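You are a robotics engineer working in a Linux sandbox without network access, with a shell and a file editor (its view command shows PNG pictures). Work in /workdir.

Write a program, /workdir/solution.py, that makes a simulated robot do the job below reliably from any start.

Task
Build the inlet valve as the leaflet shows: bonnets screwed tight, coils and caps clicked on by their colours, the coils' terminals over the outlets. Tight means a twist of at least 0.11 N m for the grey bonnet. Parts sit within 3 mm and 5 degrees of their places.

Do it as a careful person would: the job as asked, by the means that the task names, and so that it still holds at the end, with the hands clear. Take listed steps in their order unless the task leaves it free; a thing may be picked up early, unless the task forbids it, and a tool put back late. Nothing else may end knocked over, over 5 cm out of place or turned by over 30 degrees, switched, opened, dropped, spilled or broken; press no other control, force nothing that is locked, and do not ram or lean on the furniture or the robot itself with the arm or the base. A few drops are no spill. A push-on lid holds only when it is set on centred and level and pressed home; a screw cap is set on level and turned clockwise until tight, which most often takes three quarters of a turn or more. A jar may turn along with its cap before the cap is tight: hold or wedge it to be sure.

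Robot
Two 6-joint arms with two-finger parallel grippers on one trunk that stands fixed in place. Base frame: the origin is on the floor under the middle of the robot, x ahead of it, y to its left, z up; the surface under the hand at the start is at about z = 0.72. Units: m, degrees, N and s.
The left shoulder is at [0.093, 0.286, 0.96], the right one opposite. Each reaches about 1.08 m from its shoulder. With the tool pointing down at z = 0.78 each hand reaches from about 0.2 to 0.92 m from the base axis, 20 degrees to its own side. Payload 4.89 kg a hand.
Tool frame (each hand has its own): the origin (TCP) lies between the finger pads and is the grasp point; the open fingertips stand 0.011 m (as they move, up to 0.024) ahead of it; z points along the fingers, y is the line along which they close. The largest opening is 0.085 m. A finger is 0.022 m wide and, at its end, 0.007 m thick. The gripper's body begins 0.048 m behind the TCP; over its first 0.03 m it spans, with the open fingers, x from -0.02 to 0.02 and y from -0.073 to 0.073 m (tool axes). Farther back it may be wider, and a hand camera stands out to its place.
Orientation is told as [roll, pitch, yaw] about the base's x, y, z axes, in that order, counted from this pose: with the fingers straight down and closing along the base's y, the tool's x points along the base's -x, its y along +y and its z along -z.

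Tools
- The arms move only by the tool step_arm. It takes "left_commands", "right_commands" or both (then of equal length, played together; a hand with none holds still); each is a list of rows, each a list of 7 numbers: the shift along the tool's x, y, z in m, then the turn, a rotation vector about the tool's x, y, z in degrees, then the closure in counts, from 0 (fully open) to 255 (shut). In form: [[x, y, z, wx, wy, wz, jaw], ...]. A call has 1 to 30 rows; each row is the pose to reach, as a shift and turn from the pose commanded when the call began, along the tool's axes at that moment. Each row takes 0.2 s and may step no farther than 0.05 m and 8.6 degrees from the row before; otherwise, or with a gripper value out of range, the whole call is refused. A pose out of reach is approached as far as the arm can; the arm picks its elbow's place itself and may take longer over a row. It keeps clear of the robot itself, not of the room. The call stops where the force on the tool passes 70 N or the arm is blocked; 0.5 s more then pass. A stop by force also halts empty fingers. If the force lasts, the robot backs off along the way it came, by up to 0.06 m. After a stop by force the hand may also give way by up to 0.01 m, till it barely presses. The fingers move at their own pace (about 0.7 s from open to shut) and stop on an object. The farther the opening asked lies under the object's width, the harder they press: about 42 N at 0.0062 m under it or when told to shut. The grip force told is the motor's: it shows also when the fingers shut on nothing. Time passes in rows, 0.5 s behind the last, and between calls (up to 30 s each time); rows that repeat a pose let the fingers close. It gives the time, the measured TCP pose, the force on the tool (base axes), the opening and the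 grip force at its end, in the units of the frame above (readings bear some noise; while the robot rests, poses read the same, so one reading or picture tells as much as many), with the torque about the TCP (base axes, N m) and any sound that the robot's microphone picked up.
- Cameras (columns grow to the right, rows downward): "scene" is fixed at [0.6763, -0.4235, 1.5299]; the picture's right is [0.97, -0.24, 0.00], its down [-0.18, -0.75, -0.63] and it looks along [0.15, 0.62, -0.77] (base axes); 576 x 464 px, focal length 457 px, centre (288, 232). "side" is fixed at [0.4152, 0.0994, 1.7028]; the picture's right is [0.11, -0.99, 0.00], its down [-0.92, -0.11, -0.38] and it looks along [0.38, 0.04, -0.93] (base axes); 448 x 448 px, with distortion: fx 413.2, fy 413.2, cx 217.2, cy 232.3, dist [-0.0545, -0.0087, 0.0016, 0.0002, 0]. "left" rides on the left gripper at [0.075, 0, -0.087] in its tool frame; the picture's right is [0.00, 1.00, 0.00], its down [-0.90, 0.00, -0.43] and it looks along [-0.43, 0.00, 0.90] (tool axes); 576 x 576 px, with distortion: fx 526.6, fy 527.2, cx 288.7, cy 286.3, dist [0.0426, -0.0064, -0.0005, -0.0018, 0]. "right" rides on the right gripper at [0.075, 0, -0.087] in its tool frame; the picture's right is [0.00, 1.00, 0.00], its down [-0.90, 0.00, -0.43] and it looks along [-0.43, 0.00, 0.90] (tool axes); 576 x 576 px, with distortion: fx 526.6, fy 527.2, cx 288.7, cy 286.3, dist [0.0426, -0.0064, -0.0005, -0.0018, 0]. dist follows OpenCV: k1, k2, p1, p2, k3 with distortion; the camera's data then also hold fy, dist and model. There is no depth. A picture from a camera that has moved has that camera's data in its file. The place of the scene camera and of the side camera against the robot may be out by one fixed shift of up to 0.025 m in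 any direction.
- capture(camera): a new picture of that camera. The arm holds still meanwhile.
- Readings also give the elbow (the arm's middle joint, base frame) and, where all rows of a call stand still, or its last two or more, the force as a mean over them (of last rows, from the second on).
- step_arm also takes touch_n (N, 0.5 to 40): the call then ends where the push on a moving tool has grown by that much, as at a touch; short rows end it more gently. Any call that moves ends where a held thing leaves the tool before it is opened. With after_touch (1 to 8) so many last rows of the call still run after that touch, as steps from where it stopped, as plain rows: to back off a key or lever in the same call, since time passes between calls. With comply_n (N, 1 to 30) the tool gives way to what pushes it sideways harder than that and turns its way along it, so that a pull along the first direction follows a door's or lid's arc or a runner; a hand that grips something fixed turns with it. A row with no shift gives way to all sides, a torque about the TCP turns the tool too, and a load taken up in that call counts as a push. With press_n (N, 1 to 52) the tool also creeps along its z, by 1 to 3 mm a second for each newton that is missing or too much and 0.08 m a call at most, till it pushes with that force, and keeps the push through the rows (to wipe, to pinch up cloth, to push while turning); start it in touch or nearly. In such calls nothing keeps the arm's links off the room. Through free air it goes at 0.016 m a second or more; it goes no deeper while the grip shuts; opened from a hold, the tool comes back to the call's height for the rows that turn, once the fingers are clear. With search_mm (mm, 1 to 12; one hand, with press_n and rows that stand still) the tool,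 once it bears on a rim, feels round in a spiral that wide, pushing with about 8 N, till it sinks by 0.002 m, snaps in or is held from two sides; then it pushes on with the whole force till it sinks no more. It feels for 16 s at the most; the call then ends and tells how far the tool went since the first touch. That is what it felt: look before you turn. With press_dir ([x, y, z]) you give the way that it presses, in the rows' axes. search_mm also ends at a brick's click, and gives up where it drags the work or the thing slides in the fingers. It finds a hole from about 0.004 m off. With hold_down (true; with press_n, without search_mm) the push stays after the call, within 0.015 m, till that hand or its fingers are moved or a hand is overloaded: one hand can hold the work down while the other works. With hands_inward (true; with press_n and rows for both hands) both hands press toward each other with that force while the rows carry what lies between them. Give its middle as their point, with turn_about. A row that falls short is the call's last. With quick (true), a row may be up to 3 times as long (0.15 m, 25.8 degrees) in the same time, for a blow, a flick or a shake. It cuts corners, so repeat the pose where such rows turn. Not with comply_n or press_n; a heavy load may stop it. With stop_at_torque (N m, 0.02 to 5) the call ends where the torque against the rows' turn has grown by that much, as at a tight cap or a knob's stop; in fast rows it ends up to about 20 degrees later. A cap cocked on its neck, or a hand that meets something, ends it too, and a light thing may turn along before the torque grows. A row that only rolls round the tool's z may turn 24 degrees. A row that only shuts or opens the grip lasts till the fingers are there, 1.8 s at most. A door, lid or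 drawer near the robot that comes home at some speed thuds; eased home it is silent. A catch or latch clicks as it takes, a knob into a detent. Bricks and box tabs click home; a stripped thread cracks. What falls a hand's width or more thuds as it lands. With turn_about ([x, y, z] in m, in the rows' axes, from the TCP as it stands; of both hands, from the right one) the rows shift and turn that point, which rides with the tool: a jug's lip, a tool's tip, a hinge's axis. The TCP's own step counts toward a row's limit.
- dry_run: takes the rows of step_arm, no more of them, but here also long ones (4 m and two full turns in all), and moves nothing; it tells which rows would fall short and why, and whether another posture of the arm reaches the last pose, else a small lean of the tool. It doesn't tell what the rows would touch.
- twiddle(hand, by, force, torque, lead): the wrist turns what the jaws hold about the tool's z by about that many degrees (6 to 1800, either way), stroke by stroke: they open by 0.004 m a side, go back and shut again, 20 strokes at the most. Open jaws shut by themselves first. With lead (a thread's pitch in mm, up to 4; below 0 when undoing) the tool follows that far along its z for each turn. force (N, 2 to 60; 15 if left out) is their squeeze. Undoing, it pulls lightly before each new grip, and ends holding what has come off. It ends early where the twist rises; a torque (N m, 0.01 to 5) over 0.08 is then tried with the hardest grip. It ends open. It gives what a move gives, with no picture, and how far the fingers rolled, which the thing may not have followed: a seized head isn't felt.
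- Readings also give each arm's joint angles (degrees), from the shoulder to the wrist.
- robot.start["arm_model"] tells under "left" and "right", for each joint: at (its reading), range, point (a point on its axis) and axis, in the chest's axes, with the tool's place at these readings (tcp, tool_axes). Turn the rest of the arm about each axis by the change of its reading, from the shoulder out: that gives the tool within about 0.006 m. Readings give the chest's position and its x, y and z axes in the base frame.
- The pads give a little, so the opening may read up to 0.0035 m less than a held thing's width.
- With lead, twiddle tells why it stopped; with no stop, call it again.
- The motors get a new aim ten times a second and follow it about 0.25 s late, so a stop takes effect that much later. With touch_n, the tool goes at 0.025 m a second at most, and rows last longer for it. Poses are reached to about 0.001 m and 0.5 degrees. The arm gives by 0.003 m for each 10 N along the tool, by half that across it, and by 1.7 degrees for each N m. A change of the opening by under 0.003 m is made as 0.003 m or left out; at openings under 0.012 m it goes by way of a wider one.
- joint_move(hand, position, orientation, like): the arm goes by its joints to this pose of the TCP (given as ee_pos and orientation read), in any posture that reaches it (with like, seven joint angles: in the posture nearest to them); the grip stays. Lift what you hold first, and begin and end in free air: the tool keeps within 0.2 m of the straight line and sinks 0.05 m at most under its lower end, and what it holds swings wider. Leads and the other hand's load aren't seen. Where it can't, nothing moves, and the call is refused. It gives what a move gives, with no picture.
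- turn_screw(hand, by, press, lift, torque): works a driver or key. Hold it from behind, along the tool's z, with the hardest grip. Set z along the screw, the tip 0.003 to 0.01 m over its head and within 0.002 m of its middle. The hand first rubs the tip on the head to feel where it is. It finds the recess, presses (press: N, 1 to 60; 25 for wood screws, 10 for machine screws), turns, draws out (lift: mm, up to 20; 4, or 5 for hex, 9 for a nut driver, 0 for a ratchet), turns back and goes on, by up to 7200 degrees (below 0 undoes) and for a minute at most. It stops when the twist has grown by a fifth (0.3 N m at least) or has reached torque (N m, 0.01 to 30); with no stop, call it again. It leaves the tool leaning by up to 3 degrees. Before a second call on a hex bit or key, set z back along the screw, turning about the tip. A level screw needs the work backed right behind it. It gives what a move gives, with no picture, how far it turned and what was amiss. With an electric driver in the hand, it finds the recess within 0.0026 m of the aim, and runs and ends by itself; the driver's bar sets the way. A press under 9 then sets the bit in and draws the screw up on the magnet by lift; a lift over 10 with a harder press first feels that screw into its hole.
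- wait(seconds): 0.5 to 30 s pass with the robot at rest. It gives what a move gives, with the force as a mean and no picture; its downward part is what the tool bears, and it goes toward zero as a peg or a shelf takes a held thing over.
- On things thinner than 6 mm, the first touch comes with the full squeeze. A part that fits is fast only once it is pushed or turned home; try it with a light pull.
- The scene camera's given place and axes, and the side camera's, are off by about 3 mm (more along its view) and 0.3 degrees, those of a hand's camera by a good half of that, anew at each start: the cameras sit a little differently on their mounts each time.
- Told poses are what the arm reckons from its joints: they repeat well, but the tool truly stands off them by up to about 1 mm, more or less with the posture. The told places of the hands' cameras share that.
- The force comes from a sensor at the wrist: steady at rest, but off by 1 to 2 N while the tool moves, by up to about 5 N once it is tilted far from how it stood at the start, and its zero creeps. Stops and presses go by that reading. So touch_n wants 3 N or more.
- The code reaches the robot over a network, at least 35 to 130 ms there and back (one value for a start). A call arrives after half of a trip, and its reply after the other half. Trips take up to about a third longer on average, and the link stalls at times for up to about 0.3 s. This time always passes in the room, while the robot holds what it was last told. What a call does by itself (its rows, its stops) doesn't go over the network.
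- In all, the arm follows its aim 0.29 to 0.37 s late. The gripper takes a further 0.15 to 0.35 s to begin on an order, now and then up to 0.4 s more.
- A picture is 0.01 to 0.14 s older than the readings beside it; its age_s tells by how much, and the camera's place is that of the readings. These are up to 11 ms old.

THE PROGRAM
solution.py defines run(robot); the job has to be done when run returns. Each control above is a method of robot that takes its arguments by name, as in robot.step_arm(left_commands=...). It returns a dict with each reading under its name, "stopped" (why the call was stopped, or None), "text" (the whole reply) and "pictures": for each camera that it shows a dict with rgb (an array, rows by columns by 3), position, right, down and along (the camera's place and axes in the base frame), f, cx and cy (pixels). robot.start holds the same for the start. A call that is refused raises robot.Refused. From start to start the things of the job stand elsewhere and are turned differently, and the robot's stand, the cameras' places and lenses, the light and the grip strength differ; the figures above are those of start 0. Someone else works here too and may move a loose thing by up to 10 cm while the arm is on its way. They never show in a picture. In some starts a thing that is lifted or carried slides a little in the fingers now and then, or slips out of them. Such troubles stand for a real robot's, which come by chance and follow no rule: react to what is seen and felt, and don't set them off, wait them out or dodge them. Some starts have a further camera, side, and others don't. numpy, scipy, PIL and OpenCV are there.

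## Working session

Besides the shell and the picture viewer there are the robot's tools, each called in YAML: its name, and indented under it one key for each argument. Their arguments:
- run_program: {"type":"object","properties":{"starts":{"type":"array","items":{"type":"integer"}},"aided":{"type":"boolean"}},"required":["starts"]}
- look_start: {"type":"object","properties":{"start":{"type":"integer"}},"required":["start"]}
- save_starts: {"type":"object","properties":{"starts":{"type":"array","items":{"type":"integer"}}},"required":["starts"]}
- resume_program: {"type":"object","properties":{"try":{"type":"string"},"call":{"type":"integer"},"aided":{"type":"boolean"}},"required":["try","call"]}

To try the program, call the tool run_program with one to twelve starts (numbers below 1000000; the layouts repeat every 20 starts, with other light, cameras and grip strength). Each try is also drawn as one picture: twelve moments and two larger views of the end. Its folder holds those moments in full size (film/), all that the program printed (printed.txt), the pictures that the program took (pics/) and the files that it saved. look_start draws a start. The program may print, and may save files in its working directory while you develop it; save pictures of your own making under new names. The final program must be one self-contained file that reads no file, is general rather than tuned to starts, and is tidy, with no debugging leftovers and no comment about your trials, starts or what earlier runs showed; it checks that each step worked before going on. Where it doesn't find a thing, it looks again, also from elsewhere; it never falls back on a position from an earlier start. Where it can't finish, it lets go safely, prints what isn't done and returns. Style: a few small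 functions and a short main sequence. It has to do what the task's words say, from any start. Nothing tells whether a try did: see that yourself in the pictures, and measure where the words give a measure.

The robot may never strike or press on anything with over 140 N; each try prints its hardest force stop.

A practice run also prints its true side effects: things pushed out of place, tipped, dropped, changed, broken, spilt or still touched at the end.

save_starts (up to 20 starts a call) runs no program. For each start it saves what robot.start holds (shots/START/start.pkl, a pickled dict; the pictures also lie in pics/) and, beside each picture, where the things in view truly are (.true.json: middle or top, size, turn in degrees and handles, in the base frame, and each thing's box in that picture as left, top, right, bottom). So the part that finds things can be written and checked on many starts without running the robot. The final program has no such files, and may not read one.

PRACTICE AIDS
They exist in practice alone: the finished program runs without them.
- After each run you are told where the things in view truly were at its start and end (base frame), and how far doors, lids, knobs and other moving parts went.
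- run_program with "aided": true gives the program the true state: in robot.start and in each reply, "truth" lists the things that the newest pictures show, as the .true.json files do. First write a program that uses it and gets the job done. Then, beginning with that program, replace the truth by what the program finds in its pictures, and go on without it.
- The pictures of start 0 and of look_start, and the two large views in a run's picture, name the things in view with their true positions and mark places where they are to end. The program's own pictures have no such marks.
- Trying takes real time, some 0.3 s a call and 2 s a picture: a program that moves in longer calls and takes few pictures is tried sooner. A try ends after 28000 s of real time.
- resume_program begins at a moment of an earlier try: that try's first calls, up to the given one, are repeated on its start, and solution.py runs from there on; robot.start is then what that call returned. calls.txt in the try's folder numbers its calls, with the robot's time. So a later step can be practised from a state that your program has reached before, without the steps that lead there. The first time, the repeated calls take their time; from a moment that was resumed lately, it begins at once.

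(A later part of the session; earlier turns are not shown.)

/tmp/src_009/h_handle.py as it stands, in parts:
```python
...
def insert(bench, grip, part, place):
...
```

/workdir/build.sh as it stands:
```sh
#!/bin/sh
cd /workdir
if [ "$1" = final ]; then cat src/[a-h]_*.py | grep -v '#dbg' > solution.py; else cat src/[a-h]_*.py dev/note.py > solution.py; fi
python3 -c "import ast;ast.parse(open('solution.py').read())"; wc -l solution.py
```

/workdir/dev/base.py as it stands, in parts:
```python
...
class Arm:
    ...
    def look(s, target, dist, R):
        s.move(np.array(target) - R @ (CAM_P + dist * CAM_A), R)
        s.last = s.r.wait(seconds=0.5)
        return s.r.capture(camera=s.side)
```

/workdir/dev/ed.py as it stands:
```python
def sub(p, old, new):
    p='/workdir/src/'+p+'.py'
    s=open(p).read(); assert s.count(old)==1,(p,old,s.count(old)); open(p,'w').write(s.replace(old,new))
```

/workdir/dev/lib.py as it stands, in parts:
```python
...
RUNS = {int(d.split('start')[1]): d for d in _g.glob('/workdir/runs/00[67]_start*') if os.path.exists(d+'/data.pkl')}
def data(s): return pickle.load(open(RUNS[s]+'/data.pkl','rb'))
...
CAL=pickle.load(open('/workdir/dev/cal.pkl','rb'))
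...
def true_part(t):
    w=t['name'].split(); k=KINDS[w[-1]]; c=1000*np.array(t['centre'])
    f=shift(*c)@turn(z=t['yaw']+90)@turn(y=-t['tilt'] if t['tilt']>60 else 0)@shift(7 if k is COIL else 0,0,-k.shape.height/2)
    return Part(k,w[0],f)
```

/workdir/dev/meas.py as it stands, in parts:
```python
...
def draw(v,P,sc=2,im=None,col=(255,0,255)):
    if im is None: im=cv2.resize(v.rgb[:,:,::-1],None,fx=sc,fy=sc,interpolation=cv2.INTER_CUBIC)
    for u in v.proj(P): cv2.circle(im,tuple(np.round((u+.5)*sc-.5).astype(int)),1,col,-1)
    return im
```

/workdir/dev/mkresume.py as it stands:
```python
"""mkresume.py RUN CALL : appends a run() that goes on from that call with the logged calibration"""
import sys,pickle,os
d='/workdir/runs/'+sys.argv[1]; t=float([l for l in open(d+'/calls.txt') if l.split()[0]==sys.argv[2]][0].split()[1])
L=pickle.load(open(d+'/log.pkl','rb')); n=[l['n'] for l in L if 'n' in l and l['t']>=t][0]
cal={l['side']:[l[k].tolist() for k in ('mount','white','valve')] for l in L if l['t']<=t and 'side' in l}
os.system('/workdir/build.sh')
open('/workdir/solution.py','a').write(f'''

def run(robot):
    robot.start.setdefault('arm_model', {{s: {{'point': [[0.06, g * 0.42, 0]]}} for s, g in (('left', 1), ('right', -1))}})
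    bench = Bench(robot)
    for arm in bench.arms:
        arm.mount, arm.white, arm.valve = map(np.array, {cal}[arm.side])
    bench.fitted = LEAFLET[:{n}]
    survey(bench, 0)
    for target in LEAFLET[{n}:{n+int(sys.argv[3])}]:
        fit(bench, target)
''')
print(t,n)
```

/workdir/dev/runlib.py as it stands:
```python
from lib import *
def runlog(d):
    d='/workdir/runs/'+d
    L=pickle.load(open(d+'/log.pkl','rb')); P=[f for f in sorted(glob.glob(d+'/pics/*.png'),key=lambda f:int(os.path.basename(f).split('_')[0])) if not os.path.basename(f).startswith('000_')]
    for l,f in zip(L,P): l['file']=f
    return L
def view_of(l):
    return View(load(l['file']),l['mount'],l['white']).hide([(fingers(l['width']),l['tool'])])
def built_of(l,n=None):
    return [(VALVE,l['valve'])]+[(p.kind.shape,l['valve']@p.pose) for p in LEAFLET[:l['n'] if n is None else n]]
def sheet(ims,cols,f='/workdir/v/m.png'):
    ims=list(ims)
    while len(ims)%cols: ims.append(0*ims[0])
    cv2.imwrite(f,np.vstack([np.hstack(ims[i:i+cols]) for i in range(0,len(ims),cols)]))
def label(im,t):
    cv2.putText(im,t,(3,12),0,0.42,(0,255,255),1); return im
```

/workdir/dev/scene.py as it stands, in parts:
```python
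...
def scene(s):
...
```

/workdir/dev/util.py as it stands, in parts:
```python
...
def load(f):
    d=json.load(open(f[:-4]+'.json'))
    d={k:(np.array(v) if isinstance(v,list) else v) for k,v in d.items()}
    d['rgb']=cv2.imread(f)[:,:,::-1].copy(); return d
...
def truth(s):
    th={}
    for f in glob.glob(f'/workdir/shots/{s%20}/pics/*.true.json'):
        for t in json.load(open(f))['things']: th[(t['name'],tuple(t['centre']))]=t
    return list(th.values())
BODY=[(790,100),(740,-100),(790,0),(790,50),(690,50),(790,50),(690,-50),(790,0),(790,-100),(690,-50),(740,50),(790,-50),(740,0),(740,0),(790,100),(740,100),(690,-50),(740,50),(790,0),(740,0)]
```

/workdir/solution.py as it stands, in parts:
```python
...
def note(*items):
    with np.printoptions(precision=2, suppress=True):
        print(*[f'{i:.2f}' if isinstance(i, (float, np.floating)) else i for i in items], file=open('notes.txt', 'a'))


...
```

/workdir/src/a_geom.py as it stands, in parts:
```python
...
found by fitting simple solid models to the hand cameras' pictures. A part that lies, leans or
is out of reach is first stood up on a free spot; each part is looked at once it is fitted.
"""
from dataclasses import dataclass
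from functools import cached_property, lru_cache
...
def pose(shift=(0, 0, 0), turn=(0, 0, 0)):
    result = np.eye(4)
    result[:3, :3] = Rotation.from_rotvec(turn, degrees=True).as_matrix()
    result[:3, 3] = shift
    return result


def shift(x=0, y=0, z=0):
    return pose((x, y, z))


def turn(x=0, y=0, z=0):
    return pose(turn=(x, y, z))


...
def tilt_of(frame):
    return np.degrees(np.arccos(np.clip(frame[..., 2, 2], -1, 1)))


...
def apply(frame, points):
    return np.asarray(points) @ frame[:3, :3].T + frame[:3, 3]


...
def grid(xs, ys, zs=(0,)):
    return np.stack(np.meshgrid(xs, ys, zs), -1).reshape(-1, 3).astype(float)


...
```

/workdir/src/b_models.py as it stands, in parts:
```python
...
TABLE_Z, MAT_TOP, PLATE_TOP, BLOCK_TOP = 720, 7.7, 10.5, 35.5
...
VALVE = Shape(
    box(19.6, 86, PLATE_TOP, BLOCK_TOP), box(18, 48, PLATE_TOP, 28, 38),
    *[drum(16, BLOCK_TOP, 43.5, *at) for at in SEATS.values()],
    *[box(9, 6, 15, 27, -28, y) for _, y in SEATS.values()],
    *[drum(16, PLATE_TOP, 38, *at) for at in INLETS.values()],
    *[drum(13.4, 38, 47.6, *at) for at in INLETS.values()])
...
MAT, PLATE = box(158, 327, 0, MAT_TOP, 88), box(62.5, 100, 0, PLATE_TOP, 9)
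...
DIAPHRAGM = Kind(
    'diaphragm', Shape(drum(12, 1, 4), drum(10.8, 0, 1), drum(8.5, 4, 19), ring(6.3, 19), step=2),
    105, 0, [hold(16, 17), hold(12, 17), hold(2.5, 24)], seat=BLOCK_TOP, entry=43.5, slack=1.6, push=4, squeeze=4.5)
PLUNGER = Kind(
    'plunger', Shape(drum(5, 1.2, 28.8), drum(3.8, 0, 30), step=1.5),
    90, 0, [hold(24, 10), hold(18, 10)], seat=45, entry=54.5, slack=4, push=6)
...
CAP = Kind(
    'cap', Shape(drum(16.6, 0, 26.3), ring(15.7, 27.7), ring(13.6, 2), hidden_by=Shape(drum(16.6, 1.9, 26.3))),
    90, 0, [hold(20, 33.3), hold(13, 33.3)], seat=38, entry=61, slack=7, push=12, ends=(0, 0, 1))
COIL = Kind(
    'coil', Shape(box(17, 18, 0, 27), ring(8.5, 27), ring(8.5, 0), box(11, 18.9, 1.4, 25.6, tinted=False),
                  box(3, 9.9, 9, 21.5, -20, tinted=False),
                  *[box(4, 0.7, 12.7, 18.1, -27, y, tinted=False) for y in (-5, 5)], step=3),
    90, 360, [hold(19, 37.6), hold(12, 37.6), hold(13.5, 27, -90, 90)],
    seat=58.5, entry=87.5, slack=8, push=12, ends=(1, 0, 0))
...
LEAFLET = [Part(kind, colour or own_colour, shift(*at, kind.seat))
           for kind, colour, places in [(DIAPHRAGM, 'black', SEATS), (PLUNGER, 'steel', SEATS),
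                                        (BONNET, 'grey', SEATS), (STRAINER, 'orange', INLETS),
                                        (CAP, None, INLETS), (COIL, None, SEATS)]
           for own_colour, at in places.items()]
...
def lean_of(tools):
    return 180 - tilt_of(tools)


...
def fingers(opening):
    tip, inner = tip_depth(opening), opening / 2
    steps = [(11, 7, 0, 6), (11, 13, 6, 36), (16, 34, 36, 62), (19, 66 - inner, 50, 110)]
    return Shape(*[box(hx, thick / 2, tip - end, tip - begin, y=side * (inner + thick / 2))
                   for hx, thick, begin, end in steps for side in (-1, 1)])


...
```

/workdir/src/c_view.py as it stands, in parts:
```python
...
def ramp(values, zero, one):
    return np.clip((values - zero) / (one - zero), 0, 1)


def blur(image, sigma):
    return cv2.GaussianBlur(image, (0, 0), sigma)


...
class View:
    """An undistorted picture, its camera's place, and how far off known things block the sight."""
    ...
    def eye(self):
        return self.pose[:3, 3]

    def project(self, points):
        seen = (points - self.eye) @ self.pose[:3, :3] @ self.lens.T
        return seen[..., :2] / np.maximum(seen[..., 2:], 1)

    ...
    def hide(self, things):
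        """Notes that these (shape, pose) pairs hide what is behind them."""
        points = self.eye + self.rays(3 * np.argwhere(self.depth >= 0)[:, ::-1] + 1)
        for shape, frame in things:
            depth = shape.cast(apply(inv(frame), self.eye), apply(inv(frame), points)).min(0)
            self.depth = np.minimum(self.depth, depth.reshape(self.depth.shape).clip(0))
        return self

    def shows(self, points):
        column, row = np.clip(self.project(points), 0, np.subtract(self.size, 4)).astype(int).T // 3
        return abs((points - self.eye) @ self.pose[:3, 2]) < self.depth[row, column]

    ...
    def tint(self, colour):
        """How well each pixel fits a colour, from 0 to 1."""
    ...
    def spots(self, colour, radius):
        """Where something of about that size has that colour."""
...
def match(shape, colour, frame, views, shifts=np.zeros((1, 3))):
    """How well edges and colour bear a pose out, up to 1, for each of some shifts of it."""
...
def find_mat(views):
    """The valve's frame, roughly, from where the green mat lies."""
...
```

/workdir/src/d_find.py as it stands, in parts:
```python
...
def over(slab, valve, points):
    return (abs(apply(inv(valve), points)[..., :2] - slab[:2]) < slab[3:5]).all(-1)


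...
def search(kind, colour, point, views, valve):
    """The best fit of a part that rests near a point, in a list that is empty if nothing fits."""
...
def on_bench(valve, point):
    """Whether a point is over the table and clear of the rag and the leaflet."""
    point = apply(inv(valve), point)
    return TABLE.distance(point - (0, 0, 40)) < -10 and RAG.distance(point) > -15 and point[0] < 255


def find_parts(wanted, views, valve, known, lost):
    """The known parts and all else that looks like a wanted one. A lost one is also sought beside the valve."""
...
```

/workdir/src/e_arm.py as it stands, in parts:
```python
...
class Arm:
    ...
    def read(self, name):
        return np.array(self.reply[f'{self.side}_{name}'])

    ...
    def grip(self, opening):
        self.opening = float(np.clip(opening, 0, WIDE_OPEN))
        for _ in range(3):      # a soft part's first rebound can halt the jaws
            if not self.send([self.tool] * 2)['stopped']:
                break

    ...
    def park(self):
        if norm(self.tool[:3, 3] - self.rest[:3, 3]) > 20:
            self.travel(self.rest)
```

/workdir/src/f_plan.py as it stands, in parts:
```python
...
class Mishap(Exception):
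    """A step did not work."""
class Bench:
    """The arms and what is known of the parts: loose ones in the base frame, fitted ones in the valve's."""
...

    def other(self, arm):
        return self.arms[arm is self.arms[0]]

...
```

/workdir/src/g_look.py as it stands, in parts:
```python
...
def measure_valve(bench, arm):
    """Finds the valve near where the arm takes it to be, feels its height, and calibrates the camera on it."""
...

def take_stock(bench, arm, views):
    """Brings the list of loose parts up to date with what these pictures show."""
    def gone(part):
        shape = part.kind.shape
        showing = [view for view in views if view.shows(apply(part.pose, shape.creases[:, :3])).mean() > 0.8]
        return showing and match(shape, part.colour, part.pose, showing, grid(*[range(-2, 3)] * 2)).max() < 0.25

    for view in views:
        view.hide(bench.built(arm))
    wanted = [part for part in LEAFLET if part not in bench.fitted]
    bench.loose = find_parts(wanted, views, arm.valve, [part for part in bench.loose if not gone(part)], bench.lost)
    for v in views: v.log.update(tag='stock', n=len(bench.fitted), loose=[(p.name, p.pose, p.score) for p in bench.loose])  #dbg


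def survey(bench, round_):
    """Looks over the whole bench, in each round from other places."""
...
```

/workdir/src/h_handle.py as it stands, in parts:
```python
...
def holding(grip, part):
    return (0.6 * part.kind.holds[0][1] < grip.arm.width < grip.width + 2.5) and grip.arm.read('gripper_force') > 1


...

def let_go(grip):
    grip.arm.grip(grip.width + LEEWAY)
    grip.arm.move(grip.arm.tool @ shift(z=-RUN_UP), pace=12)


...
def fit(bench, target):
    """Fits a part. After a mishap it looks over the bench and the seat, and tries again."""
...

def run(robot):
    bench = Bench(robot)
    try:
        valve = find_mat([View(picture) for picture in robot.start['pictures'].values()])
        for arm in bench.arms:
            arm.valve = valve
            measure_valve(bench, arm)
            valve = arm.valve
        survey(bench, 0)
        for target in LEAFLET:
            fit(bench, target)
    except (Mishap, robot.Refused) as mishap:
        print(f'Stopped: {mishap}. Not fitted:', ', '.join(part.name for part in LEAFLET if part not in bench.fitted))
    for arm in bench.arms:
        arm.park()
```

```bash
cd /workdir && python3 - <<'E'
import pickle,numpy as np
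np.set_printoptions(precision=1,suppress=True)
L=pickle.load(open('runs/012_start60/log.pkl','rb'))
last=None
for l in L:
    if l.get('tag')=='stock' and l['t']<940:
        s=' '.join(f"{p[:3,3]+15*p[:3,2]}{sc:.2f}" for n,p,sc in l['loose'] if 'plunger' in n)
        if s!=last: print(l['t'],l['side'],s)
        last=s
print([ (l['t'],l['tool'][:3,3],l['tool'][:3,0]) for l in L if l['side']=='left' and l['t']<150][-3:])
L=pickle.load(open('runs/018_start60/log.pkl','rb'))
print([ (l['t'],l['tool'][:3,3],l['tool'][:3,0]) for l in L if l['tag']=='r0'][-2:])
E
```

```text
73.3 right [1030.5 -210.7  727.9]0.44
124.6 left [555.1 186.7 729.4]0.73 [746.1 320.9 742.8]0.60 [766.  418.6 742.8]0.57 [1030.5 -210.7  727.9]0.44
218.3 right [1030.  -211.3  727.1]0.41
269.0 left [553.9 187.7 735.1]0.73 [765.7 418.2 742.8]0.60 [746.  320.9 742.8]0.57 [1030.  -211.3  727.1]0.41
305.9 left [553.9 187.7 735.1]0.73 [759.9 323.9 730.8]0.64 [765.7 418.2 742.8]0.60 [1030.  -211.3  727.1]0.41 [741.6 203.1 737.7]0.37
347.5 left [746.  321.7 742.8]0.76 [553.9 187.7 735.1]0.73 [765.7 418.2 742.8]0.60 [1030.  -211.3  727.1]0.41 [741.6 203.1 737.7]0.37
377.9 right [1030.1 -210.9  728.4]0.44
429.0 left [554.1 187.8 735.1]0.73 [765.9 418.6 742.8]0.63 [745.9 321.  742.8]0.60 [1030.1 -210.9  728.4]0.44
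465.1 left [745.7 321.6 742.8]0.75 [554.1 187.8 735.1]0.73 [765.9 418.6 742.8]0.63 [1030.1 -210.9  728.4]0.44
594.0 right [1032.1 -211.1  724.4]0.46 [1031.9 -158.6  725.5]0.38
644.9 left [746.2 321.8 742.8]0.70 [766.7 418.3 742.8]0.58 [1032.1 -211.1  724.4]0.46 [1031.9 -158.6  725.5]0.38
671.3 left [ 754.6 -149.7  742.8]0.73 [746.2 321.8 742.8]0.70 [766.7 418.3 742.8]0.58 [1032.1 -211.1  724.4]0.46 [1031.9 -158.6  725.5]0.38
718.5 right [746.2 321.8 742.8]0.70 [766.7 418.3 742.8]0.58 [1032.1 -211.1  724.4]0.46 [1031.9 -158.6  725.5]0.38
732.4 left [766.  422.8 740.1]0.70 [745.8 322.  742.8]0.70 [1032.1 -211.1  724.4]0.46 [1031.9 -158.6  725.5]0.38
773.1 left [765.8 419.3 742.8]0.69 [1032.1 -211.1  724.4]0.46 [1031.9 -158.6  725.5]0.38
818.3 right 
829.2 right [859.9 157.3 735.2]0.45 [757.8 100.1 745. ]0.44 [1030.4 -211.1  728.9]0.44 [856.8 110.9 730. ]0.37
879.7 left [554.1 187.8 735.1]0.74 [847.6 113.4 732.3]0.47 [1030.4 -211.1  728.9]0.44 [856.8 110.9 730. ]0.37
910.9 left [554.1 187.8 735.1]0.74 [847.6 113.4 732.3]0.47 [754.4 193.1 736.6]0.44 [1030.4 -211.1  728.9]0.44 [830.7 259.2 730.8]0.43 [816.3 170.6 735.7]0.41 [856.8 110.9 730. ]0.37
926.9 left [554.1 187.2 735.1]0.70 [847.6 113.4 732.3]0.47 [754.4 193.1 736.6]0.44 [1030.4 -211.1  728.9]0.44 [830.7 259.2 730.8]0.43 [816.3 170.6 735.7]0.41 [856.8 110.9 730. ]0.37
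[(132.5, array([761.4, 200. , 939.7]), array([-1., -0., -0.])), (134.9, array([620.4, 202.8, 940.2]), array([-1.,  0.,  0.])), (137.8, array([622.4, 431.2, 940.3]), array([-1., -0.,  0.]))]
[(48.4, array([620.9, 200.6, 939.9]), array([-1., -0.,  0.])), (51.1, array([622.9, 431.6, 941.4]), array([-1.,  0., -0.]))]
```

```bash
cd /workdir && export OMP_NUM_THREADS=1 OPENBLAS_NUM_THREADS=1 && cat > dev/t22.py <<'E'
from runlib import *
import sys
D=pickle.load(open('/workdir/dev/sv18.pkl','rb'))
def t_proj(v,bias=(1.06,1,0.92),a=0.88,b=0.7):
    rgb=v.rgb/np.float32(v.white)+4
    c=np.log(rgb*np.float32(bias)); c-=c.mean(2,keepdims=True)
    m=(cv2.medianBlur(np.uint8(np.clip(128+200*c,0,255)),101)-np.float32(127.5))/200
    return ramp((c*m).sum(2)/((m*m).sum(2)),a,b)
V={'old':lambda v:v.tint('steel'),'proj0':lambda v:t_proj(v,(1,1,1),0.85,0.62),'proj1':lambda v:t_proj(v,(1,1,1),0.88,0.68),'projg':lambda v:t_proj(v,(0.96,1,0.96),0.87,0.67)}
sets=[]
for d,LL in D.items():
    pl=list({tuple(t['centre']):t for l,_ in LL for t in l['truth']}.values())
    for r in ('r0','r1','r2'):
        sets.append((d[-2:]+r,pl,LL[0][0]['valve'],[(pic,l['mount'],l['white'],l['width'],l['tool']) for l,pic in LL if l['tag']==r]))
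for s in sorted(RUNS):
    log,_=data(s); m,f,wh=CAL[s,'left']
    sets.append((str(s),truth(s),f,[(pic,m,wh,w,tool) for tag,sd,pic,tool,w in log if sd=='left' and (tag=='survey' or isinstance(tag,dict) and 'plunger' in tag['name'])]))
H={k:[] for k in V}; N={k:[] for k in V}
for name,tr,valve,P in sets:
    n={k:0 for k in V}
    for pic,m,wh,w,tool in P:
        v=View(pic,m,wh).hide([(fingers(w),tool),(VALVE,valve)])
        size = 5 * v.lens[0, 0] / (v.eye[2] - TABLE_Z)
        T={k:f(v) for k,f in V.items()}
        for k in V:
            v.tints['steel']=T[k]
            S=np.unique((v.spots('steel',5)/12).round(),axis=0)*12
            n[k]+=sum(on_bench(valve,s) and not over(PLATE,valve,s) and all(norm(s-1000*np.array(t['centre']))>35 for t in tr) for s in S)
        for t in tr:
            if 'plunger' not in t['name']: continue
            p=true_part(t); top=p.middle+(0,0,15 if t['tilt']<60 else 3)
            if not v.shows(top[None])[0]: continue
            x,y=v.project(top).astype(int)
            for k in V:
                v.tints['steel']=T[k]
                H[k].append((blur(T[k],size/2)[y-6:y+7,x-6:x+7].max(), match(PLUNGER.shape,'steel',p.pose,[v],0.5*grid(*[range(-4,5)]*2)).max()))
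    for k in V: N[k].append(n[k]/len(P))
for k in V:
    h=np.array(H[k]); print(k,len(h),np.percentile(N[k],[50,90,100]),np.percentile(h[:,0],[0,1,3,10,50]),np.percentile(h[:,1],[0,1,3,10,50]))
E
cd dev && time python3 t22.py
```

```text
old 258 [1.42 2.62 5.  ] [0.12 0.28 0.37 0.64 0.88] [-0.04  0.24  0.34  0.46  0.56]
proj0 258 [ 6.17  9.95 11.83] [0.22 0.43 0.56 0.75 0.89] [-0.04  0.29  0.34  0.46  0.57]
proj1 258 [ 6.42 10.45 12.5 ] [0.24 0.47 0.61 0.77 0.9 ] [-0.04  0.28  0.35  0.46  0.56]
projg 258 [ 5.58  9.45 10.  ] [0.24 0.51 0.62 0.76 0.89] [-0.04  0.28  0.37  0.47  0.57]
real	1m12.387s
user	1m10.787s
sys	0m2.262s
```

```bash
cd /workdir && export OMP_NUM_THREADS=1 OPENBLAS_NUM_THREADS=1 && python3 - <<'E'
s=open('dev/t22.py').read()
i=s.index("V={'old'"); j=s.index("sets=[]")
s=s[:i]+'''def t_sat(v,bias,a=0.88,b=0.7):
    rgb=v.rgb/np.float32(v.white)+4
    strength = cv2.cvtColor(rgb * np.float32(bias), cv2.COLOR_RGB2HSV)[..., 1]
    return ramp(255 * strength / (cv2.medianBlur(np.uint8(255 * strength), 101) + 1.0), a, b)
def t_mix(v,bias,a,b,a2,b2):
    return t_proj(v,bias,a,b)*t_sat(v,(1,1,1),a2,b2)
V={'s0':lambda v:t_sat(v,(1,1,1)),'sy':lambda v:t_sat(v,(1,1,0.92)),'sg':lambda v:t_sat(v,(0.94,1,0.92)),'sg2':lambda v:t_sat(v,(0.9,1,0.9)),'sg3':lambda v:t_sat(v,(0.9,1,0.96),0.85,0.65),'mix':lambda v:t_mix(v,(0.96,1,0.96),0.87,0.67,1.1,0.9)}
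'''+s[j:]
open('dev/t22.py','w').write(s)
E
cd dev && time python3 t22.py
```

```text
s0 258 [4.33 7.   8.67] [0.18 0.4  0.45 0.7  0.89] [-0.04  0.29  0.36  0.46  0.56]
sy 258 [2.   3.4  5.33] [0.2  0.33 0.48 0.73 0.89] [-0.04  0.25  0.4   0.48  0.57]
sg 258 [3.17 5.67 7.  ] [0.23 0.4  0.53 0.74 0.89] [-0.04  0.33  0.42  0.49  0.57]
sg2 258 [3.83 6.35 7.83] [0.17 0.36 0.55 0.7  0.89] [-0.03  0.32  0.42  0.48  0.57]
sg3 258 [4.33 6.95 8.33] [0.02 0.09 0.18 0.3  0.83] [-0.02  0.21  0.23  0.31  0.54]
mix 258 [ 5.08  8.33 10.  ] [0.19 0.4  0.58 0.72 0.88] [-0.04  0.34  0.4   0.49  0.57]
real	1m20.214s
user	1m19.465s
sys	0m1.738s
```

```bash
cd /workdir && export OMP_NUM_THREADS=1 OPENBLAS_NUM_THREADS=1 && cat > dev/t23.py <<'E'
from runlib import *
import sys,time
D=pickle.load(open('/workdir/dev/sv18.pkl','rb'))
sets=[]
for d,LL in D.items():
    pl=list({tuple(t['centre']):t for l,_ in LL for t in l['truth']}.values())
    for r in ('r0','r2'):
        sets.append((d[-2:]+r,pl,LL[0][0]['valve'],[(pic,l['mount'],l['white'],l['width'],l['tool']) for l,pic in LL if l['tag']==r]))
for s in sorted(RUNS):
    log,_=data(s); m,f,wh=CAL[s,'left']
    sets.append((str(s),truth(s),f,[(pic,m,wh,w,tool) for tag,sd,pic,tool,w in log if sd=='left' and tag=='survey']))
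for name,tr,valve,P in sets[int(sys.argv[1])::2]:
    t0=time.time()
    vs=[View(pic,m,wh).hide([(fingers(w),tool),(VALVE,valve)]) for pic,m,wh,w,tool in P]
    ps=find_parts(LEAFLET[:9],vs,valve,[],None)
    pl=[p for p in ps if p.kind is PLUNGER]; row=[]
    for t in tr:
        if 'plunger' in t['name']:
            m=[p for p in pl if norm(p.middle-1000*np.array(t['centre']))<20]
            row.append(f"{m[0].score:.2f}/t{tilt_of(m[0].pose):.0f}" if m else 'MISS'); pl=[p for p in pl if p not in m[:1]]
    print(name,*row,'false',[f'{p.score:.2f}' for p in pl],f'{time.time()-t0:.0f}s',flush=True)
E
python3 - <<'E'
import sys; sys.path.insert(0,'dev')
from ed import sub
sub('c_view','np.float32([1.06, 1, 0.92])','np.float32([0.96, 1, 0.92])')
E
cd dev && (python3 t23.py 0 > /tmp/a0 & python3 t23.py 1 > /tmp/a1; wait; cat /tmp/a0 /tmp/a1)
```

```text
60r0 0.65/t0 0.62/t1 0.78/t0 false [] 8s
68r0 0.71/t0 0.54/t0 MISS false ['0.39'] 9s
82r0 0.67/t0 0.66/t0 0.67/t0 false [] 8s
83r0 0.63/t0 0.66/t0 0.68/t0 false [] 7s
84r0 0.73/t0 0.59/t0 0.59/t0 false [] 7s
91r0 0.65/t0 0.69/t0 0.64/t0 false ['0.50'] 7s
92r0 0.68/t0 0.55/t5 0.60/t0 false [] 6s
95r0 0.64/t2 0.66/t0 0.64/t0 false [] 6s
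96r0 0.68/t0 0.63/t92 0.68/t0 false ['0.38'] 6s
97r0 0.65/t0 0.61/t0 0.68/t0 false [] 6s
2 0.67/t0 0.63/t1 0.61/t0 false [] 5s
24 0.77/t0 0.64/t0 0.61/t0 false [] 6s
27 0.68/t0 0.55/t0 0.69/t11 false [] 5s
30 0.58/t0 0.68/t0 0.64/t0 false ['0.50'] 5s
32 0.68/t0 0.63/t0 0.68/t0 false [] 4s
35 0.58/t7 0.71/t0 0.63/t0 false [] 4s
38 0.70/t0 0.54/t3 0.61/t0 false [] 4s
60r2 0.63/t0 0.70/t0 0.67/t0 false [] 7s
68r2 0.65/t0 MISS 0.65/t0 false [] 11s
82r2 0.64/t0 0.74/t0 0.75/t0 false [] 9s
83r2 0.71/t0 0.67/t0 0.69/t0 false [] 7s
84r2 0.76/t0 0.70/t0 0.70/t0 false [] 8s
91r2 0.65/t0 0.63/t0 0.67/t0 false [] 8s
92r2 0.57/t0 0.57/t0 0.52/t0 false [] 9s
95r2 0.66/t0 0.69/t0 0.71/t0 false [] 6s
96r2 0.70/t0 0.62/t89 0.65/t0 false [] 6s
97r2 0.70/t0 0.64/t0 0.63/t7 false [] 7s
8 0.72/t0 0.66/t0 0.65/t5 false ['0.40'] 5s
25 0.57/t11 0.56/t0 0.67/t0 false [] 5s
29 0.63/t0 0.71/t0 0.70/t0 false ['0.40'] 5s
31 0.66/t0 0.58/t3 0.61/t0 false ['0.48', '0.37'] 4s
33 0.83/t0 0.72/t0 0.71/t0 false ['0.44'] 5s
36 0.63/t0 0.59/t90 0.68/t0 false [] 5s
39 0.71/t11 0.73/t0 0.69/t0 false ['0.38'] 4s
```

```bash
cd /workdir && export OMP_NUM_THREADS=1 OPENBLAS_NUM_THREADS=1 && cat > dev/t21.py <<'E'
from runlib import *
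D=pickle.load(open('/workdir/dev/sv18.pkl','rb'))
LL=D['/workdir/runs/018_start68']
print(LL[0][0]['white'])
ims=[]
for r,c in (('r0',(609,218,735.)),('r2',(669,114,735.)),('r1',(669,114,735.)),('r2',(609,218,735.))):
    vs=[View(pic,l['mount'],l['white']).hide([(fingers(l['width']),l['tool'])]) for l,pic in LL if l['tag']==r]
    valve=LL[0][0]['valve']
    c=np.array(c)
    print(r,[(p.score,p.middle,tilt_of(p.pose)) for p in search(PLUNGER,'steel',c+(0,0,7),vs,valve)])
    for v in vs:
        if v.shows(c[None])[0]:
            f=shift(*c)@shift(z=-15); x,y=v.project(c+(0,0,15)).astype(int)
            print('  ',match(PLUNGER.shape,None,f,[v]),match(PLUNGER.shape,'steel',f,[v]),v.rgb[y-2:y+3,x-2:x+3].mean((0,1))/v.white,v.rgb[y-2:y+3,x+30:x+36].mean((0,1))/v.white,blur(v.tint('steel'),4)[y-6:y+7,x-6:x+7].max())
            ims.append(draw(v,[],4,(c,120)))
sheet(ims,5)
E
cd dev && python3 t21.py
```

```text
[1.05 1.02 0.93]
r0 []
   [0.32] [0.29] [111.98 104.1  102.52] [181.64 173.88 160.06] 0.40107500109704
r2 []
   [0.36] [0.46] [115.31 108.39 108.17] [184.83 175.13 156.08] 0.8359355732520656
   [0.49] [0.27] [140.24 119.28 103.94] [177.15 168.89 153.7 ] 0.23604240102912014
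r1 [(np.float64(0.598868529907044), array([669.16, 113.98, 735.1 ]), np.float64(0.0))]
   [0.56] [0.56] [117.   109.98 109.83] [171.17 162.83 148.81] 0.7400456964024393
r2 [(np.float64(0.6466575083304782), array([609.03, 218.02, 735.1 ]), np.float64(0.0))]
   [0.6] [0.61] [129.74 122.56 122.47] [175.08 168.69 155.13] 0.698585872785351
```

View /workdir/v/m.png

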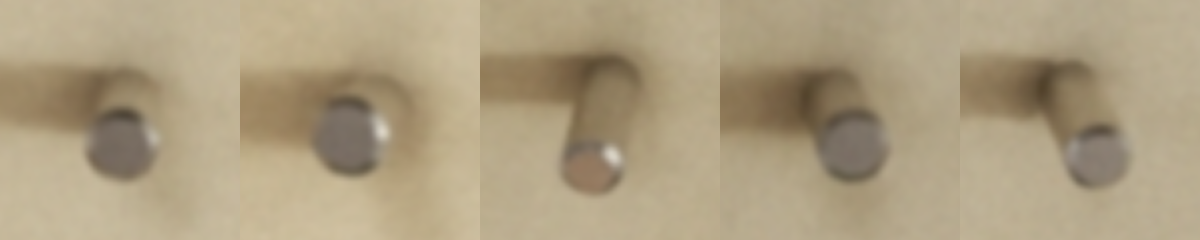

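```bash
cd /workdir && export OMP_NUM_THREADS=1 OPENBLAS_NUM_THREADS=1 && python3 - <<'E'
import sys; sys.path.insert(0,'dev')
from ed import sub
sub('g_look','''def survey(bench, round_):
    """Looks over the whole bench, in each round from other places."""
    bench.loose = []
    for arm in bench.arms[::-1]:
        stations = np.array([(130, 100), (130, 330), (-30, 330), (-30, 100), (-170, 100), (-170, 330)])
        take_stock(bench, arm, [look(bench, arm, apply(arm.valve, (x, y * arm.sign, 0)), 220, side=(-1, 0))
                                for x, y in stations + [(0, 0), (60, 80), (-50, -70)][round_ % 3]])
''','''def survey(bench, wide=False):
    """Looks over the mat and round it or, if wide, over the whole table."""
    stations = grid([125, -30, -185, -280][:3 + wide], [100, 330, 520][:2 + wide]) + 50 * bench.aside
    bench.loose = []
    for arm in bench.arms[::-1]:
        points = apply(arm.valve, stations * (1, arm.sign, 1))
        take_stock(bench, arm, [look(bench, arm, point, 220, side=(-1, 0)) for point in points])
''')
sub('g_look','''            views.append(look(bench, arm, part.middle, 75, views, end * part.pose[:2, :3] @ part.kind.ends))
''','''            side = end * part.pose[:2, :3] @ part.kind.ends + 0.4 * bench.aside[:2]
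            views.append(look(bench, arm, part.middle, 75, views, side))
''')
sub('f_plan','''        self.failed = [] ''','''        self.aside = np.zeros(3)    # a direction that varies the places to look from
        self.failed = [] ''')
sub('f_plan','''        self.lost = None        # the''','''        self.lost = None            # the''')
sub('f_plan','''        self.failed = []        # the''','''        self.failed = []            # the''')
sub('h_handle','''                bench.lost = target.name
                survey(bench, attempt - 1)
''','''                bench.lost, bench.aside = target.name, turn(z=135 * attempt)[:3, 0]
                survey(bench, wide=attempt > 1)
''')
sub('h_handle','''    for attempt in range(8):
        try:''','''    bench.aside = np.zeros(3)
    for attempt in range(8):
        try:''')
# clicks
sub('e_arm','''    def wrist(self, tools):''','''    @property
    def clicked(self):
        """Whether a part was heard to click on, and not to come off again."""
        return self.heard.rfind('snap') > self.heard.rfind('pop')

    def wrist(self, tools):''')
sub('h_handle',"if not holding(grip, part) and 'snap' not in arm.heard:","if not holding(grip, part) and not arm.clicked:")
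sub('h_handle',"< kind.slack or 'snap' in arm.heard:","< kind.slack or arm.clicked:")
sub('h_handle',"        if 'snap' not in arm.heard:","        if not arm.clicked:")
sub('h_handle',"    return 'snap' in arm.heard","    return arm.clicked")
sub('f_plan','''class Mishap(Exception):
    """A step did not work."""


''','')
sub('e_arm','''class Arm:
''','''class Mishap(Exception):
    """A step did not work."""


class Arm:
''')
sub('e_arm','''        self.reply = getattr(self.robot, control)(**arguments)
''','''        try:
            self.reply = getattr(self.robot, control)(**arguments)
        except self.robot.Refused as refusal:
            raise Mishap(f'a move was refused ({refusal})') from None
''')
E
grep -h -o "'heard': '[^']*'" runs/01[1-7]_*/notes.txt | sort | uniq -c; cat dev/t_plan.py dev/scene.py | head -70
```

```text
      1 'heard': 'pop'
     74 'heard': 'snap'
     40 'heard': 'thud'
      2 'heard': 'thud, thud'
from scene import *
for s in map(int,sys.argv[1:]):
    b=scene(s); a=b.arms[0]
    o=[]; t0=time.process_time()
    for target in LEAFLET:
        part=next(p for p in b.loose if p.name==target.name); txt=''
        for k in range(4):
            try: g,place,final=plan(b,part,target)
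            except TypeError as m: txt+=f' FAIL{(part.middle-a.valve[:3,3]).round()}'; b.loose.remove(part); break
            bite=g.tool[2,3]-tip_depth(g.width)
            if not final: txt+=f"{g.arm.side[0]}(t{tilt_of(part.pose):.0f} w{g.width:.0f} {tilt_of(part.pose@g.tool@DOWN):.0f}>{tilt_of(place@g.tool@DOWN):.0f}{' LY' if tilt_of(place)>1 else ''})"
            else: txt+=f"{g.arm.side[0].upper()}{bite:.0f}"
            b.loose.remove(part)
            if final: break
            part=Part(part.kind,part.colour,place,1); b.loose.append(part)
        b.fitted.append(target); o.append(target.kind.name[:3]+':'+txt if len(txt)>3 else txt[0])
    print(s,f'{time.process_time()-t0:.0f}s',' '.join(o),flush=True)
from lib import *
import time
class R: pass
CL=pickle.load(open('dev/close.pkl','rb'))
def scene(s):
    r=R(); r.start=pickle.load(open(f'shots/{s}/start.pkl','rb'))
    b=Bench(r)
    for a in b.arms: a.valve=shift(*BODY[s],720)
    for t in truth(s):
        p=true_part(t); p.score=.8
        if p.kind is STRAINER: pass
        if t['tilt']==0: p.pose[2,3]=floor_under(a.valve,p.middle)
        elif t['tilt']==105: p.pose=shift(*p.middle[:2],floor_under(a.valve,p.middle))@p.kind.shape.resting(pose(turn=turn_of(p.pose)))
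        q=CL.get((s,t['name'],tuple(t['centre'])))
        if q is not None and norm(apply(q,p.kind.shape.centre)-p.middle)<8: p.pose=q
        b.loose.append(p)
    return b
```

```bash
cd /workdir && export OMP_NUM_THREADS=1 OPENBLAS_NUM_THREADS=1 && python3 - <<'E'
import sys; sys.path.insert(0,'dev')
from ed import sub
sub('h_handle','''    let_go(grip)
    if part.kind in (DIAPHRAGM''','''    let_go(grip)
    if part.kind in (CAP, COIL) and not grip.arm.clicked:
        raise Mishap('it came off again')
    if part.kind in (DIAPHRAGM''')
s=open('src/h_handle.py').read()
s=s[:s.index('def run(robot):')]+'''def run(robot):
    bench = Bench(robot)
    try:
        find_valve(bench, robot.start['pictures'].values())
        survey(bench)
        for target in LEAFLET:
            fit(bench, target)
    except Mishap as mishap:
        print(f'Stopped: {mishap}. Not fitted:', ', '.join(part.name for part in bench.wanted))
    for arm in bench.arms:
        with suppress(Mishap):
            arm.park()
'''
open('src/h_handle.py','w').write(s)
sub('g_look','''def take_stock(''','''def find_valve(bench, pictures):
    """Lets each arm measure the valve for itself, starting from where the first pictures show the mat."""
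    valve = find_mat([View(picture) for picture in pictures])
    for arm in bench.arms:
        arm.valve = valve
        measure_valve(bench, arm)
        valve = arm.valve


def take_stock(''')
sub('g_look','''    wanted = [part for part in LEAFLET if part not in bench.fitted]
    bench.loose = find_parts(wanted, views, arm.valve, [part for part in bench.loose if not gone(part)], bench.lost)
''','''    known = [part for part in bench.loose if not gone(part)]
    bench.loose = find_parts(bench.wanted, views, arm.valve, known, bench.lost)
''')
sub('f_plan','''    def other(self, arm):''','''    @property
    def wanted(self):
        return [part for part in LEAFLET if part not in self.fitted]

    def other(self, arm):''')
sub('a_geom','from dataclasses','from contextlib import suppress\nfrom dataclasses')
sub('a_geom','''is out of reach is first stood up on a free spot; each part is looked at once it is fitted.
''','''is out of reach is first stood up on a free spot. Parts that are only laid in are checked by
sight, bonnets by their twist, caps and coils by their click.
''')
E
sed -i 's/survey(bench, 0)/survey(bench)/' dev/mkresume.py
cat > dev/t24.py <<'E'
from scene import *
import lib
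for s in range(20):
    b=scene(s); T=[]
    for a in b.arms:
        a.travel=lambda g:(T.append(g),True)[1]; a.view=lambda:None; a.park=lambda:None
    lib.take_stock=lambda *a:None
    o=[]
    for k in range(8):
        b.aside=min(k,1)*turn(z=135*k)[:3,0]; T.clear()
        try: survey(b,k>1)
        except Mishap as m: o.append('FAIL')
        t=np.array(T); o.append(f'{t[:,2,3].max()-720:.0f}/{lean_of(t).max():.0f}/{(t[:,0,0]>-0.7).sum()}')
    print(s,BODY[s],*o)
E
python3 dev/t24.py
```

```text
Traceback (most recent call last):
  File "/workdir/dev/t24.py", line 11, in <module>
    try: survey(b,k>1)
         ~~~~~~^^^^^^^
  File "<string>", line 85, in survey
NameError: name 'note' is not defined. Did you mean: 'None'?
```

```bash
cd /workdir && export OMP_NUM_THREADS=1 OPENBLAS_NUM_THREADS=1 && sed -i 's/lib.take_stock=lambda/lib.note=lib.take_stock=lambda/' dev/t24.py && python3 dev/t24.py
```

```text
0 (790, 100) 220/12/0 220/12/0 220/12/0 220/12/0 220/12/0 220/17/0 220/12/0 220/12/0
1 (740, -100) 220/12/0 220/0/0 220/12/0 220/12/0 220/12/0 220/12/0 220/12/0 220/12/0
2 (790, 0) 220/12/0 220/0/0 220/12/0 220/12/0 220/0/0 220/12/0 220/12/0 220/12/0
3 (790, 50) 220/12/0 220/0/0 220/12/0 220/12/0 220/12/0 220/12/0 220/12/0 220/12/0
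4 (690, 50) 220/0/0 220/0/0 220/12/0 220/12/0 220/17/0 220/12/0 220/12/0 220/12/0
5 (790, 50) 220/12/0 220/0/0 220/12/0 220/12/0 220/12/0 220/12/0 220/12/0 220/12/0
6 (690, -50) 220/0/0 220/0/0 220/12/0 220/12/0 220/17/0 220/12/0 220/12/0 220/12/0
7 (790, 0) 220/12/0 220/0/0 220/12/0 220/12/0 220/0/0 220/12/0 220/12/0 220/12/0
8 (790, -100) 220/12/0 220/12/0 220/12/0 220/12/0 220/12/0 220/17/0 220/12/0 220/12/0
9 (690, -50) 220/0/0 220/0/0 220/12/0 220/12/0 220/17/0 220/12/0 220/12/0 220/12/0
10 (740, 50) 220/0/0 220/0/0 220/12/0 220/12/0 220/12/0 220/12/0 220/12/0 220/12/0
11 (790, -50) 220/12/0 220/0/0 220/12/0 220/12/0 220/12/0 220/12/0 220/12/0 220/12/0
12 (740, 0) 220/0/0 220/0/0 220/0/0 220/0/0 220/12/0 220/12/0 220/12/0 220/12/0
13 (740, 0) 220/0/0 220/0/0 220/0/0 220/0/0 220/12/0 220/12/0 220/12/0 220/12/0
14 (790, 100) 220/12/0 220/12/0 220/12/0 220/12/0 220/12/0 220/17/0 220/12/0 220/12/0
15 (740, 100) 220/12/0 220/0/0 220/12/0 220/12/0 220/12/0 220/12/0 220/12/0 220/12/0
16 (690, -50) 220/0/0 220/0/0 220/12/0 220/12/0 220/17/0 220/12/0 220/12/0 220/12/0
17 (740, 50) 220/0/0 220/0/0 220/12/0 220/12/0 220/12/0 220/12/0 220/12/0 220/12/0
18 (790, 0) 220/12/0 220/0/0 220/12/0 220/12/0 220/0/0 220/12/0 220/12/0 220/12/0
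19 (740, 0) 220/0/0 220/0/0 220/0/0 220/0/0 220/12/0 220/12/0 220/12/0 220/12/0
```

```bash
cd /workdir && ./build.sh && cat >> solution.py <<'E'


def run(robot):
    global take_stock
    bench = Bench(robot)
    find_valve(bench, robot.start['pictures'].values())
    bench.aside = turn(z=135)[:3, 0]
    survey(bench, True)
    note([(p.name, round(p.score, 2), (p.middle - bench.arms[0].valve[:3, 3]).round()) for p in bench.loose if p.score < 0.56])
    take_stock = lambda *a: None
    for arm in bench.arms:
        arm.view = lambda: None
    for k in range(2, 8):
        bench.aside = turn(z=135 * k)[:3, 0]
        survey(bench, True)
E
```

```text
1282 solution.py
```

run_program:
  starts: [84,89,68]
  aided: true

```text
start 84: the program ran to its end; ended at 532 s after 233 calls; force stops 0; side effects: none; picture: runs/019_start84/film.png
truly, at the start (base frame, m): black diaphragm middle [0.613, 0.213, 0.733], turned 47.0 degrees; steel plunger middle [0.658, 0.21, 0.743], turned -28.0 degrees; black diaphragm middle [0.722, 0.348, 0.737], turned -150.0 degrees; steel plunger middle [0.676, 0.423, 0.735], turned -7.0 degrees; black diaphragm middle [0.524, 0.293, 0.729], turned -93.0 degrees; steel plunger middle [0.541, 0.409, 0.735], turned 117.0 degrees; orange inlet strainer middle [0.708, -0.23, 0.741], turned -149.0 degrees; orange inlet strainer middle [0.63, -0.233, 0.741], turned 63.0 degrees; grey bonnet middle [0.854, 0.215, 0.742], turned 128.0 degrees; red coil middle [0.803, -0.231, 0.741], turned -57.0 degrees; grey bonnet middle [0.788, 0.262, 0.754], turned -90.0 degrees; yellow coil middle [0.864, -0.023, 0.741], turned 11.0 degrees; grey bonnet middle [0.825, 0.417, 0.734], turned 91.0 degrees; blue coil middle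 [0.791, -0.162, 0.741], turned -90.0 degrees; red inlet cap middle [0.658, -0.183, 0.742], turned -90.0 degrees; blue inlet cap middle [0.636, -0.122, 0.742], turned 29.0 degrees
truly, at the end (base frame, m): black diaphragm middle [0.613, 0.213, 0.733], turned 47.0 degrees; steel plunger middle [0.658, 0.21, 0.743], turned -28.0 degrees; black diaphragm middle [0.722, 0.348, 0.737], turned -150.0 degrees; steel plunger middle [0.676, 0.423, 0.735], turned -7.0 degrees; black diaphragm middle [0.524, 0.293, 0.729], turned -93.0 degrees; steel plunger middle [0.541, 0.409, 0.735], turned 117.0 degrees; orange inlet strainer middle [0.708, -0.23, 0.741], turned -149.0 degrees; orange inlet strainer middle [0.63, -0.233, 0.741], turned 63.0 degrees; grey bonnet middle [0.854, 0.215, 0.742], turned 128.0 degrees; red coil middle [0.803, -0.231, 0.741], turned -57.0 degrees; grey bonnet middle [0.788, 0.262, 0.754], turned -90.0 degrees; yellow coil middle [0.864, -0.023, 0.741], turned 11.0 degrees; grey bonnet middle [0.825, 0.417, 0.734], turned 91.0 degrees; blue coil middle [0.791, -0.162, 0.741], turned -90.0 degrees; red inlet cap middle [0.658, -0.183, 0.742], turned -90.0 degrees; blue inlet cap middle [0.636, -0.122, 0.742], turned 29.0 degrees

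start 89: the program ran to its end; ended at 537 s after 233 calls; force stops 0; side effects: none; picture: runs/019_start89/film.png
truly, at the start (base frame, m): black diaphragm middle [0.662, 0.08, 0.737], turned 37.0 degrees; steel plunger middle [0.714, 0.108, 0.743], turned -90.0 degrees; black diaphragm middle [0.746, 0.249, 0.737], turned 70.0 degrees; steel plunger middle [0.626, 0.286, 0.735], turned -159.0 degrees; black diaphragm middle [0.803, 0.211, 0.737], turned 73.0 degrees; steel plunger middle [0.669, 0.255, 0.743], turned -153.0 degrees; orange inlet strainer middle [0.557, -0.243, 0.733], turned -69.0 degrees; orange inlet strainer middle [0.572, -0.178, 0.733], turned 171.0 degrees; grey bonnet middle [0.871, 0.135, 0.742], turned 110.0 degrees; red coil middle [0.791, -0.332, 0.741], turned -90.0 degrees; grey bonnet middle [0.788, 0.162, 0.754], turned -90.0 degrees; yellow coil middle [0.857, -0.111, 0.741], turned 57.0 degrees; grey bonnet middle [0.728, 0.351, 0.734], turned -170.0 degrees; blue coil middle [0.823, -0.269, 0.741], turned 103.0 degrees; red inlet cap middle [0.695, -0.316, 0.742], turned 116.0 degrees; blue inlet cap middle [0.678, -0.199, 0.742], turned -124.0 degrees
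truly, at the end (base frame, m): black diaphragm middle [0.662, 0.08, 0.737], turned 37.0 degrees; steel plunger middle [0.714, 0.108, 0.743], turned -90.0 degrees; black diaphragm middle [0.746, 0.249, 0.737], turned 70.0 degrees; steel plunger middle [0.626, 0.286, 0.735], turned -159.0 degrees; black diaphragm middle [0.803, 0.211, 0.737], turned 73.0 degrees; steel plunger middle [0.669, 0.255, 0.743], turned -153.0 degrees; orange inlet strainer middle [0.557, -0.243, 0.733], turned -69.0 degrees; orange inlet strainer middle [0.572, -0.178, 0.733], turned 171.0 degrees; grey bonnet middle [0.871, 0.135, 0.742], turned 110.0 degrees; red coil middle [0.791, -0.332, 0.741], turned -90.0 degrees; grey bonnet middle [0.788, 0.162, 0.754], turned -90.0 degrees; yellow coil middle [0.857, -0.111, 0.741], turned 57.0 degrees; grey bonnet middle [0.728, 0.351, 0.734], turned -170.0 degrees; blue coil middle [0.823, -0.269, 0.741], turned 103.0 degrees; red inlet cap middle [0.695, -0.316, 0.742], turned 116.0 degrees; blue inlet cap middle [0.678, -0.199, 0.742], turned -124.0 degrees

start 68: the program ran to its end; ended at 581 s after 233 calls; force stops 0; side effects: none; picture: runs/019_start68/film.png
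truly, at the start (base frame, m): black diaphragm middle [0.69, 0.045, 0.729], turned -68.0 degrees; steel plunger middle [0.787, 0.021, 0.743], turned 5.0 degrees; black diaphragm middle [0.796, 0.248, 0.73], turned 8.0 degrees; steel plunger middle [0.669, 0.114, 0.735], turned 140.0 degrees; black diaphragm middle [0.783, 0.306, 0.729], turned -19.0 degrees; steel plunger middle [0.609, 0.218, 0.735], turned 11.0 degrees; orange inlet strainer middle [0.748, -0.393, 0.741], turned -60.0 degrees; orange inlet strainer middle [0.668, -0.097, 0.733], turned 27.0 degrees; grey bonnet middle [0.947, -0.017, 0.742], turned 177.0 degrees; red coil middle [0.891, -0.382, 0.741], turned -90.0 degrees; grey bonnet middle [0.888, 0.112, 0.754], turned -90.0 degrees; yellow coil middle [0.929, -0.188, 0.741], turned 78.0 degrees; grey bonnet middle [0.854, 0.23, 0.738], turned -177.0 degrees; blue coil middle [0.958, -0.319, 0.741], turned 68.0 degrees; red inlet cap middle [0.709, -0.341, 0.738], turned -95.0 degrees; blue inlet cap middle [0.771, -0.237, 0.742], turned 26.0 degrees
truly, at the end (base frame, m): black diaphragm middle [0.69, 0.045, 0.729], turned -68.0 degrees; steel plunger middle [0.787, 0.021, 0.743], turned 5.0 degrees; black diaphragm middle [0.796, 0.248, 0.73], turned 8.0 degrees; steel plunger middle [0.669, 0.114, 0.735], turned 140.0 degrees; black diaphragm middle [0.783, 0.306, 0.729], turned -19.0 degrees; steel plunger middle [0.609, 0.218, 0.735], turned 11.0 degrees; orange inlet strainer middle [0.748, -0.393, 0.741], turned -60.0 degrees; orange inlet strainer middle [0.668, -0.097, 0.733], turned 27.0 degrees; grey bonnet middle [0.947, -0.017, 0.742], turned 177.0 degrees; red coil middle [0.891, -0.382, 0.741], turned -90.0 degrees;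 grey bonnet middle [0.888, 0.112, 0.754], turned -90.0 degrees; yellow coil middle [0.929, -0.188, 0.741], turned 78.0 degrees; grey bonnet middle [0.854, 0.23, 0.738], turned -177.0 degrees; blue coil middle [0.958, -0.319, 0.741], turned 68.0 degrees; red inlet cap middle [0.709, -0.341, 0.738], turned -95.0 degrees; blue inlet cap middle [0.771, -0.237, 0.742], turned 26.0 degrees
```

```bash
cd /workdir && cat runs/019_*/notes.txt | grep -v "survey \[\] 0" | sed 's/np.float64//g; s/array//g' | cut -c1-600
```

```text
  press 6 {} 6.60 779.80
left valve [ 789.99 -100.33  720.2 ] 0.21 [ 0.03  1.42 -2.87] [0.82 0.79 0.78 0.8 ]
  press 6 {} 4.40 779.80
right valve [789.9  -99.89 720.2 ] -0.18 [ 2.6  -1.63 -0.73] [0.81 0.78 0.73 0.83]
survey ['plun 0.68 t0 ', 'bonn 0.63 t113 ', 'diap 0.53 t104 ', 'plun 0.47 t0 '] 15
[('black diaphragm', (0.53), ([  6., 349.,  11.])), ('steel plunger', (0.47), ([-121.,  215.,   15.]))]
  press 6 {} 5.20 779.30
left valve [689.62  49.34 719.8 ] -0.02 [-0.87  0.87  3.91] [0.85 0.74 0.79 0.85]
  press 6 {} 7.10 779.80
right valve [690.19  49.44 720.3 ] 0.00 [ 1.49 -2.28  0.54] [0.84 0.79 0.76 0.85]
survey ['bonn 0.68 t103 ', 'plun 0.51 t0 ', 'plun 0.41 t89 '] 16
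[('steel plunger', (0.51), ([-15., 373.,  15.])), ('steel plunger', (0.41), ([ 242., -311.,    6.]))]
  press 6 {} 5.10 779.90
left valve [690.34 -50.03 720.3 ] -0.33 [-1.14  2.37  3.16] [0.82 0.76 0.82 0.84]
  press 6 {} 7.00 780.60
right valve [690.68 -49.33 721.1 ] -0.07 [ 1.94 -0.13 -3.4 ] [0.78 0.73 0.74 0.87]
survey ['bonn 0.61 t104 ', 'plun 0.58 t0 ', 'plun 0.57 t0 ', 'plun 0.52 t2 ', 'plun 0.42 t91 '] 17
[('steel plunger', (0.52), ([-63., 335.,  15.])), ('steel plunger', (0.42), ([ 242., -311.,    7.]))]
```

```bash
cd /workdir && ./build.sh
```

```text
1282 solution.py
```

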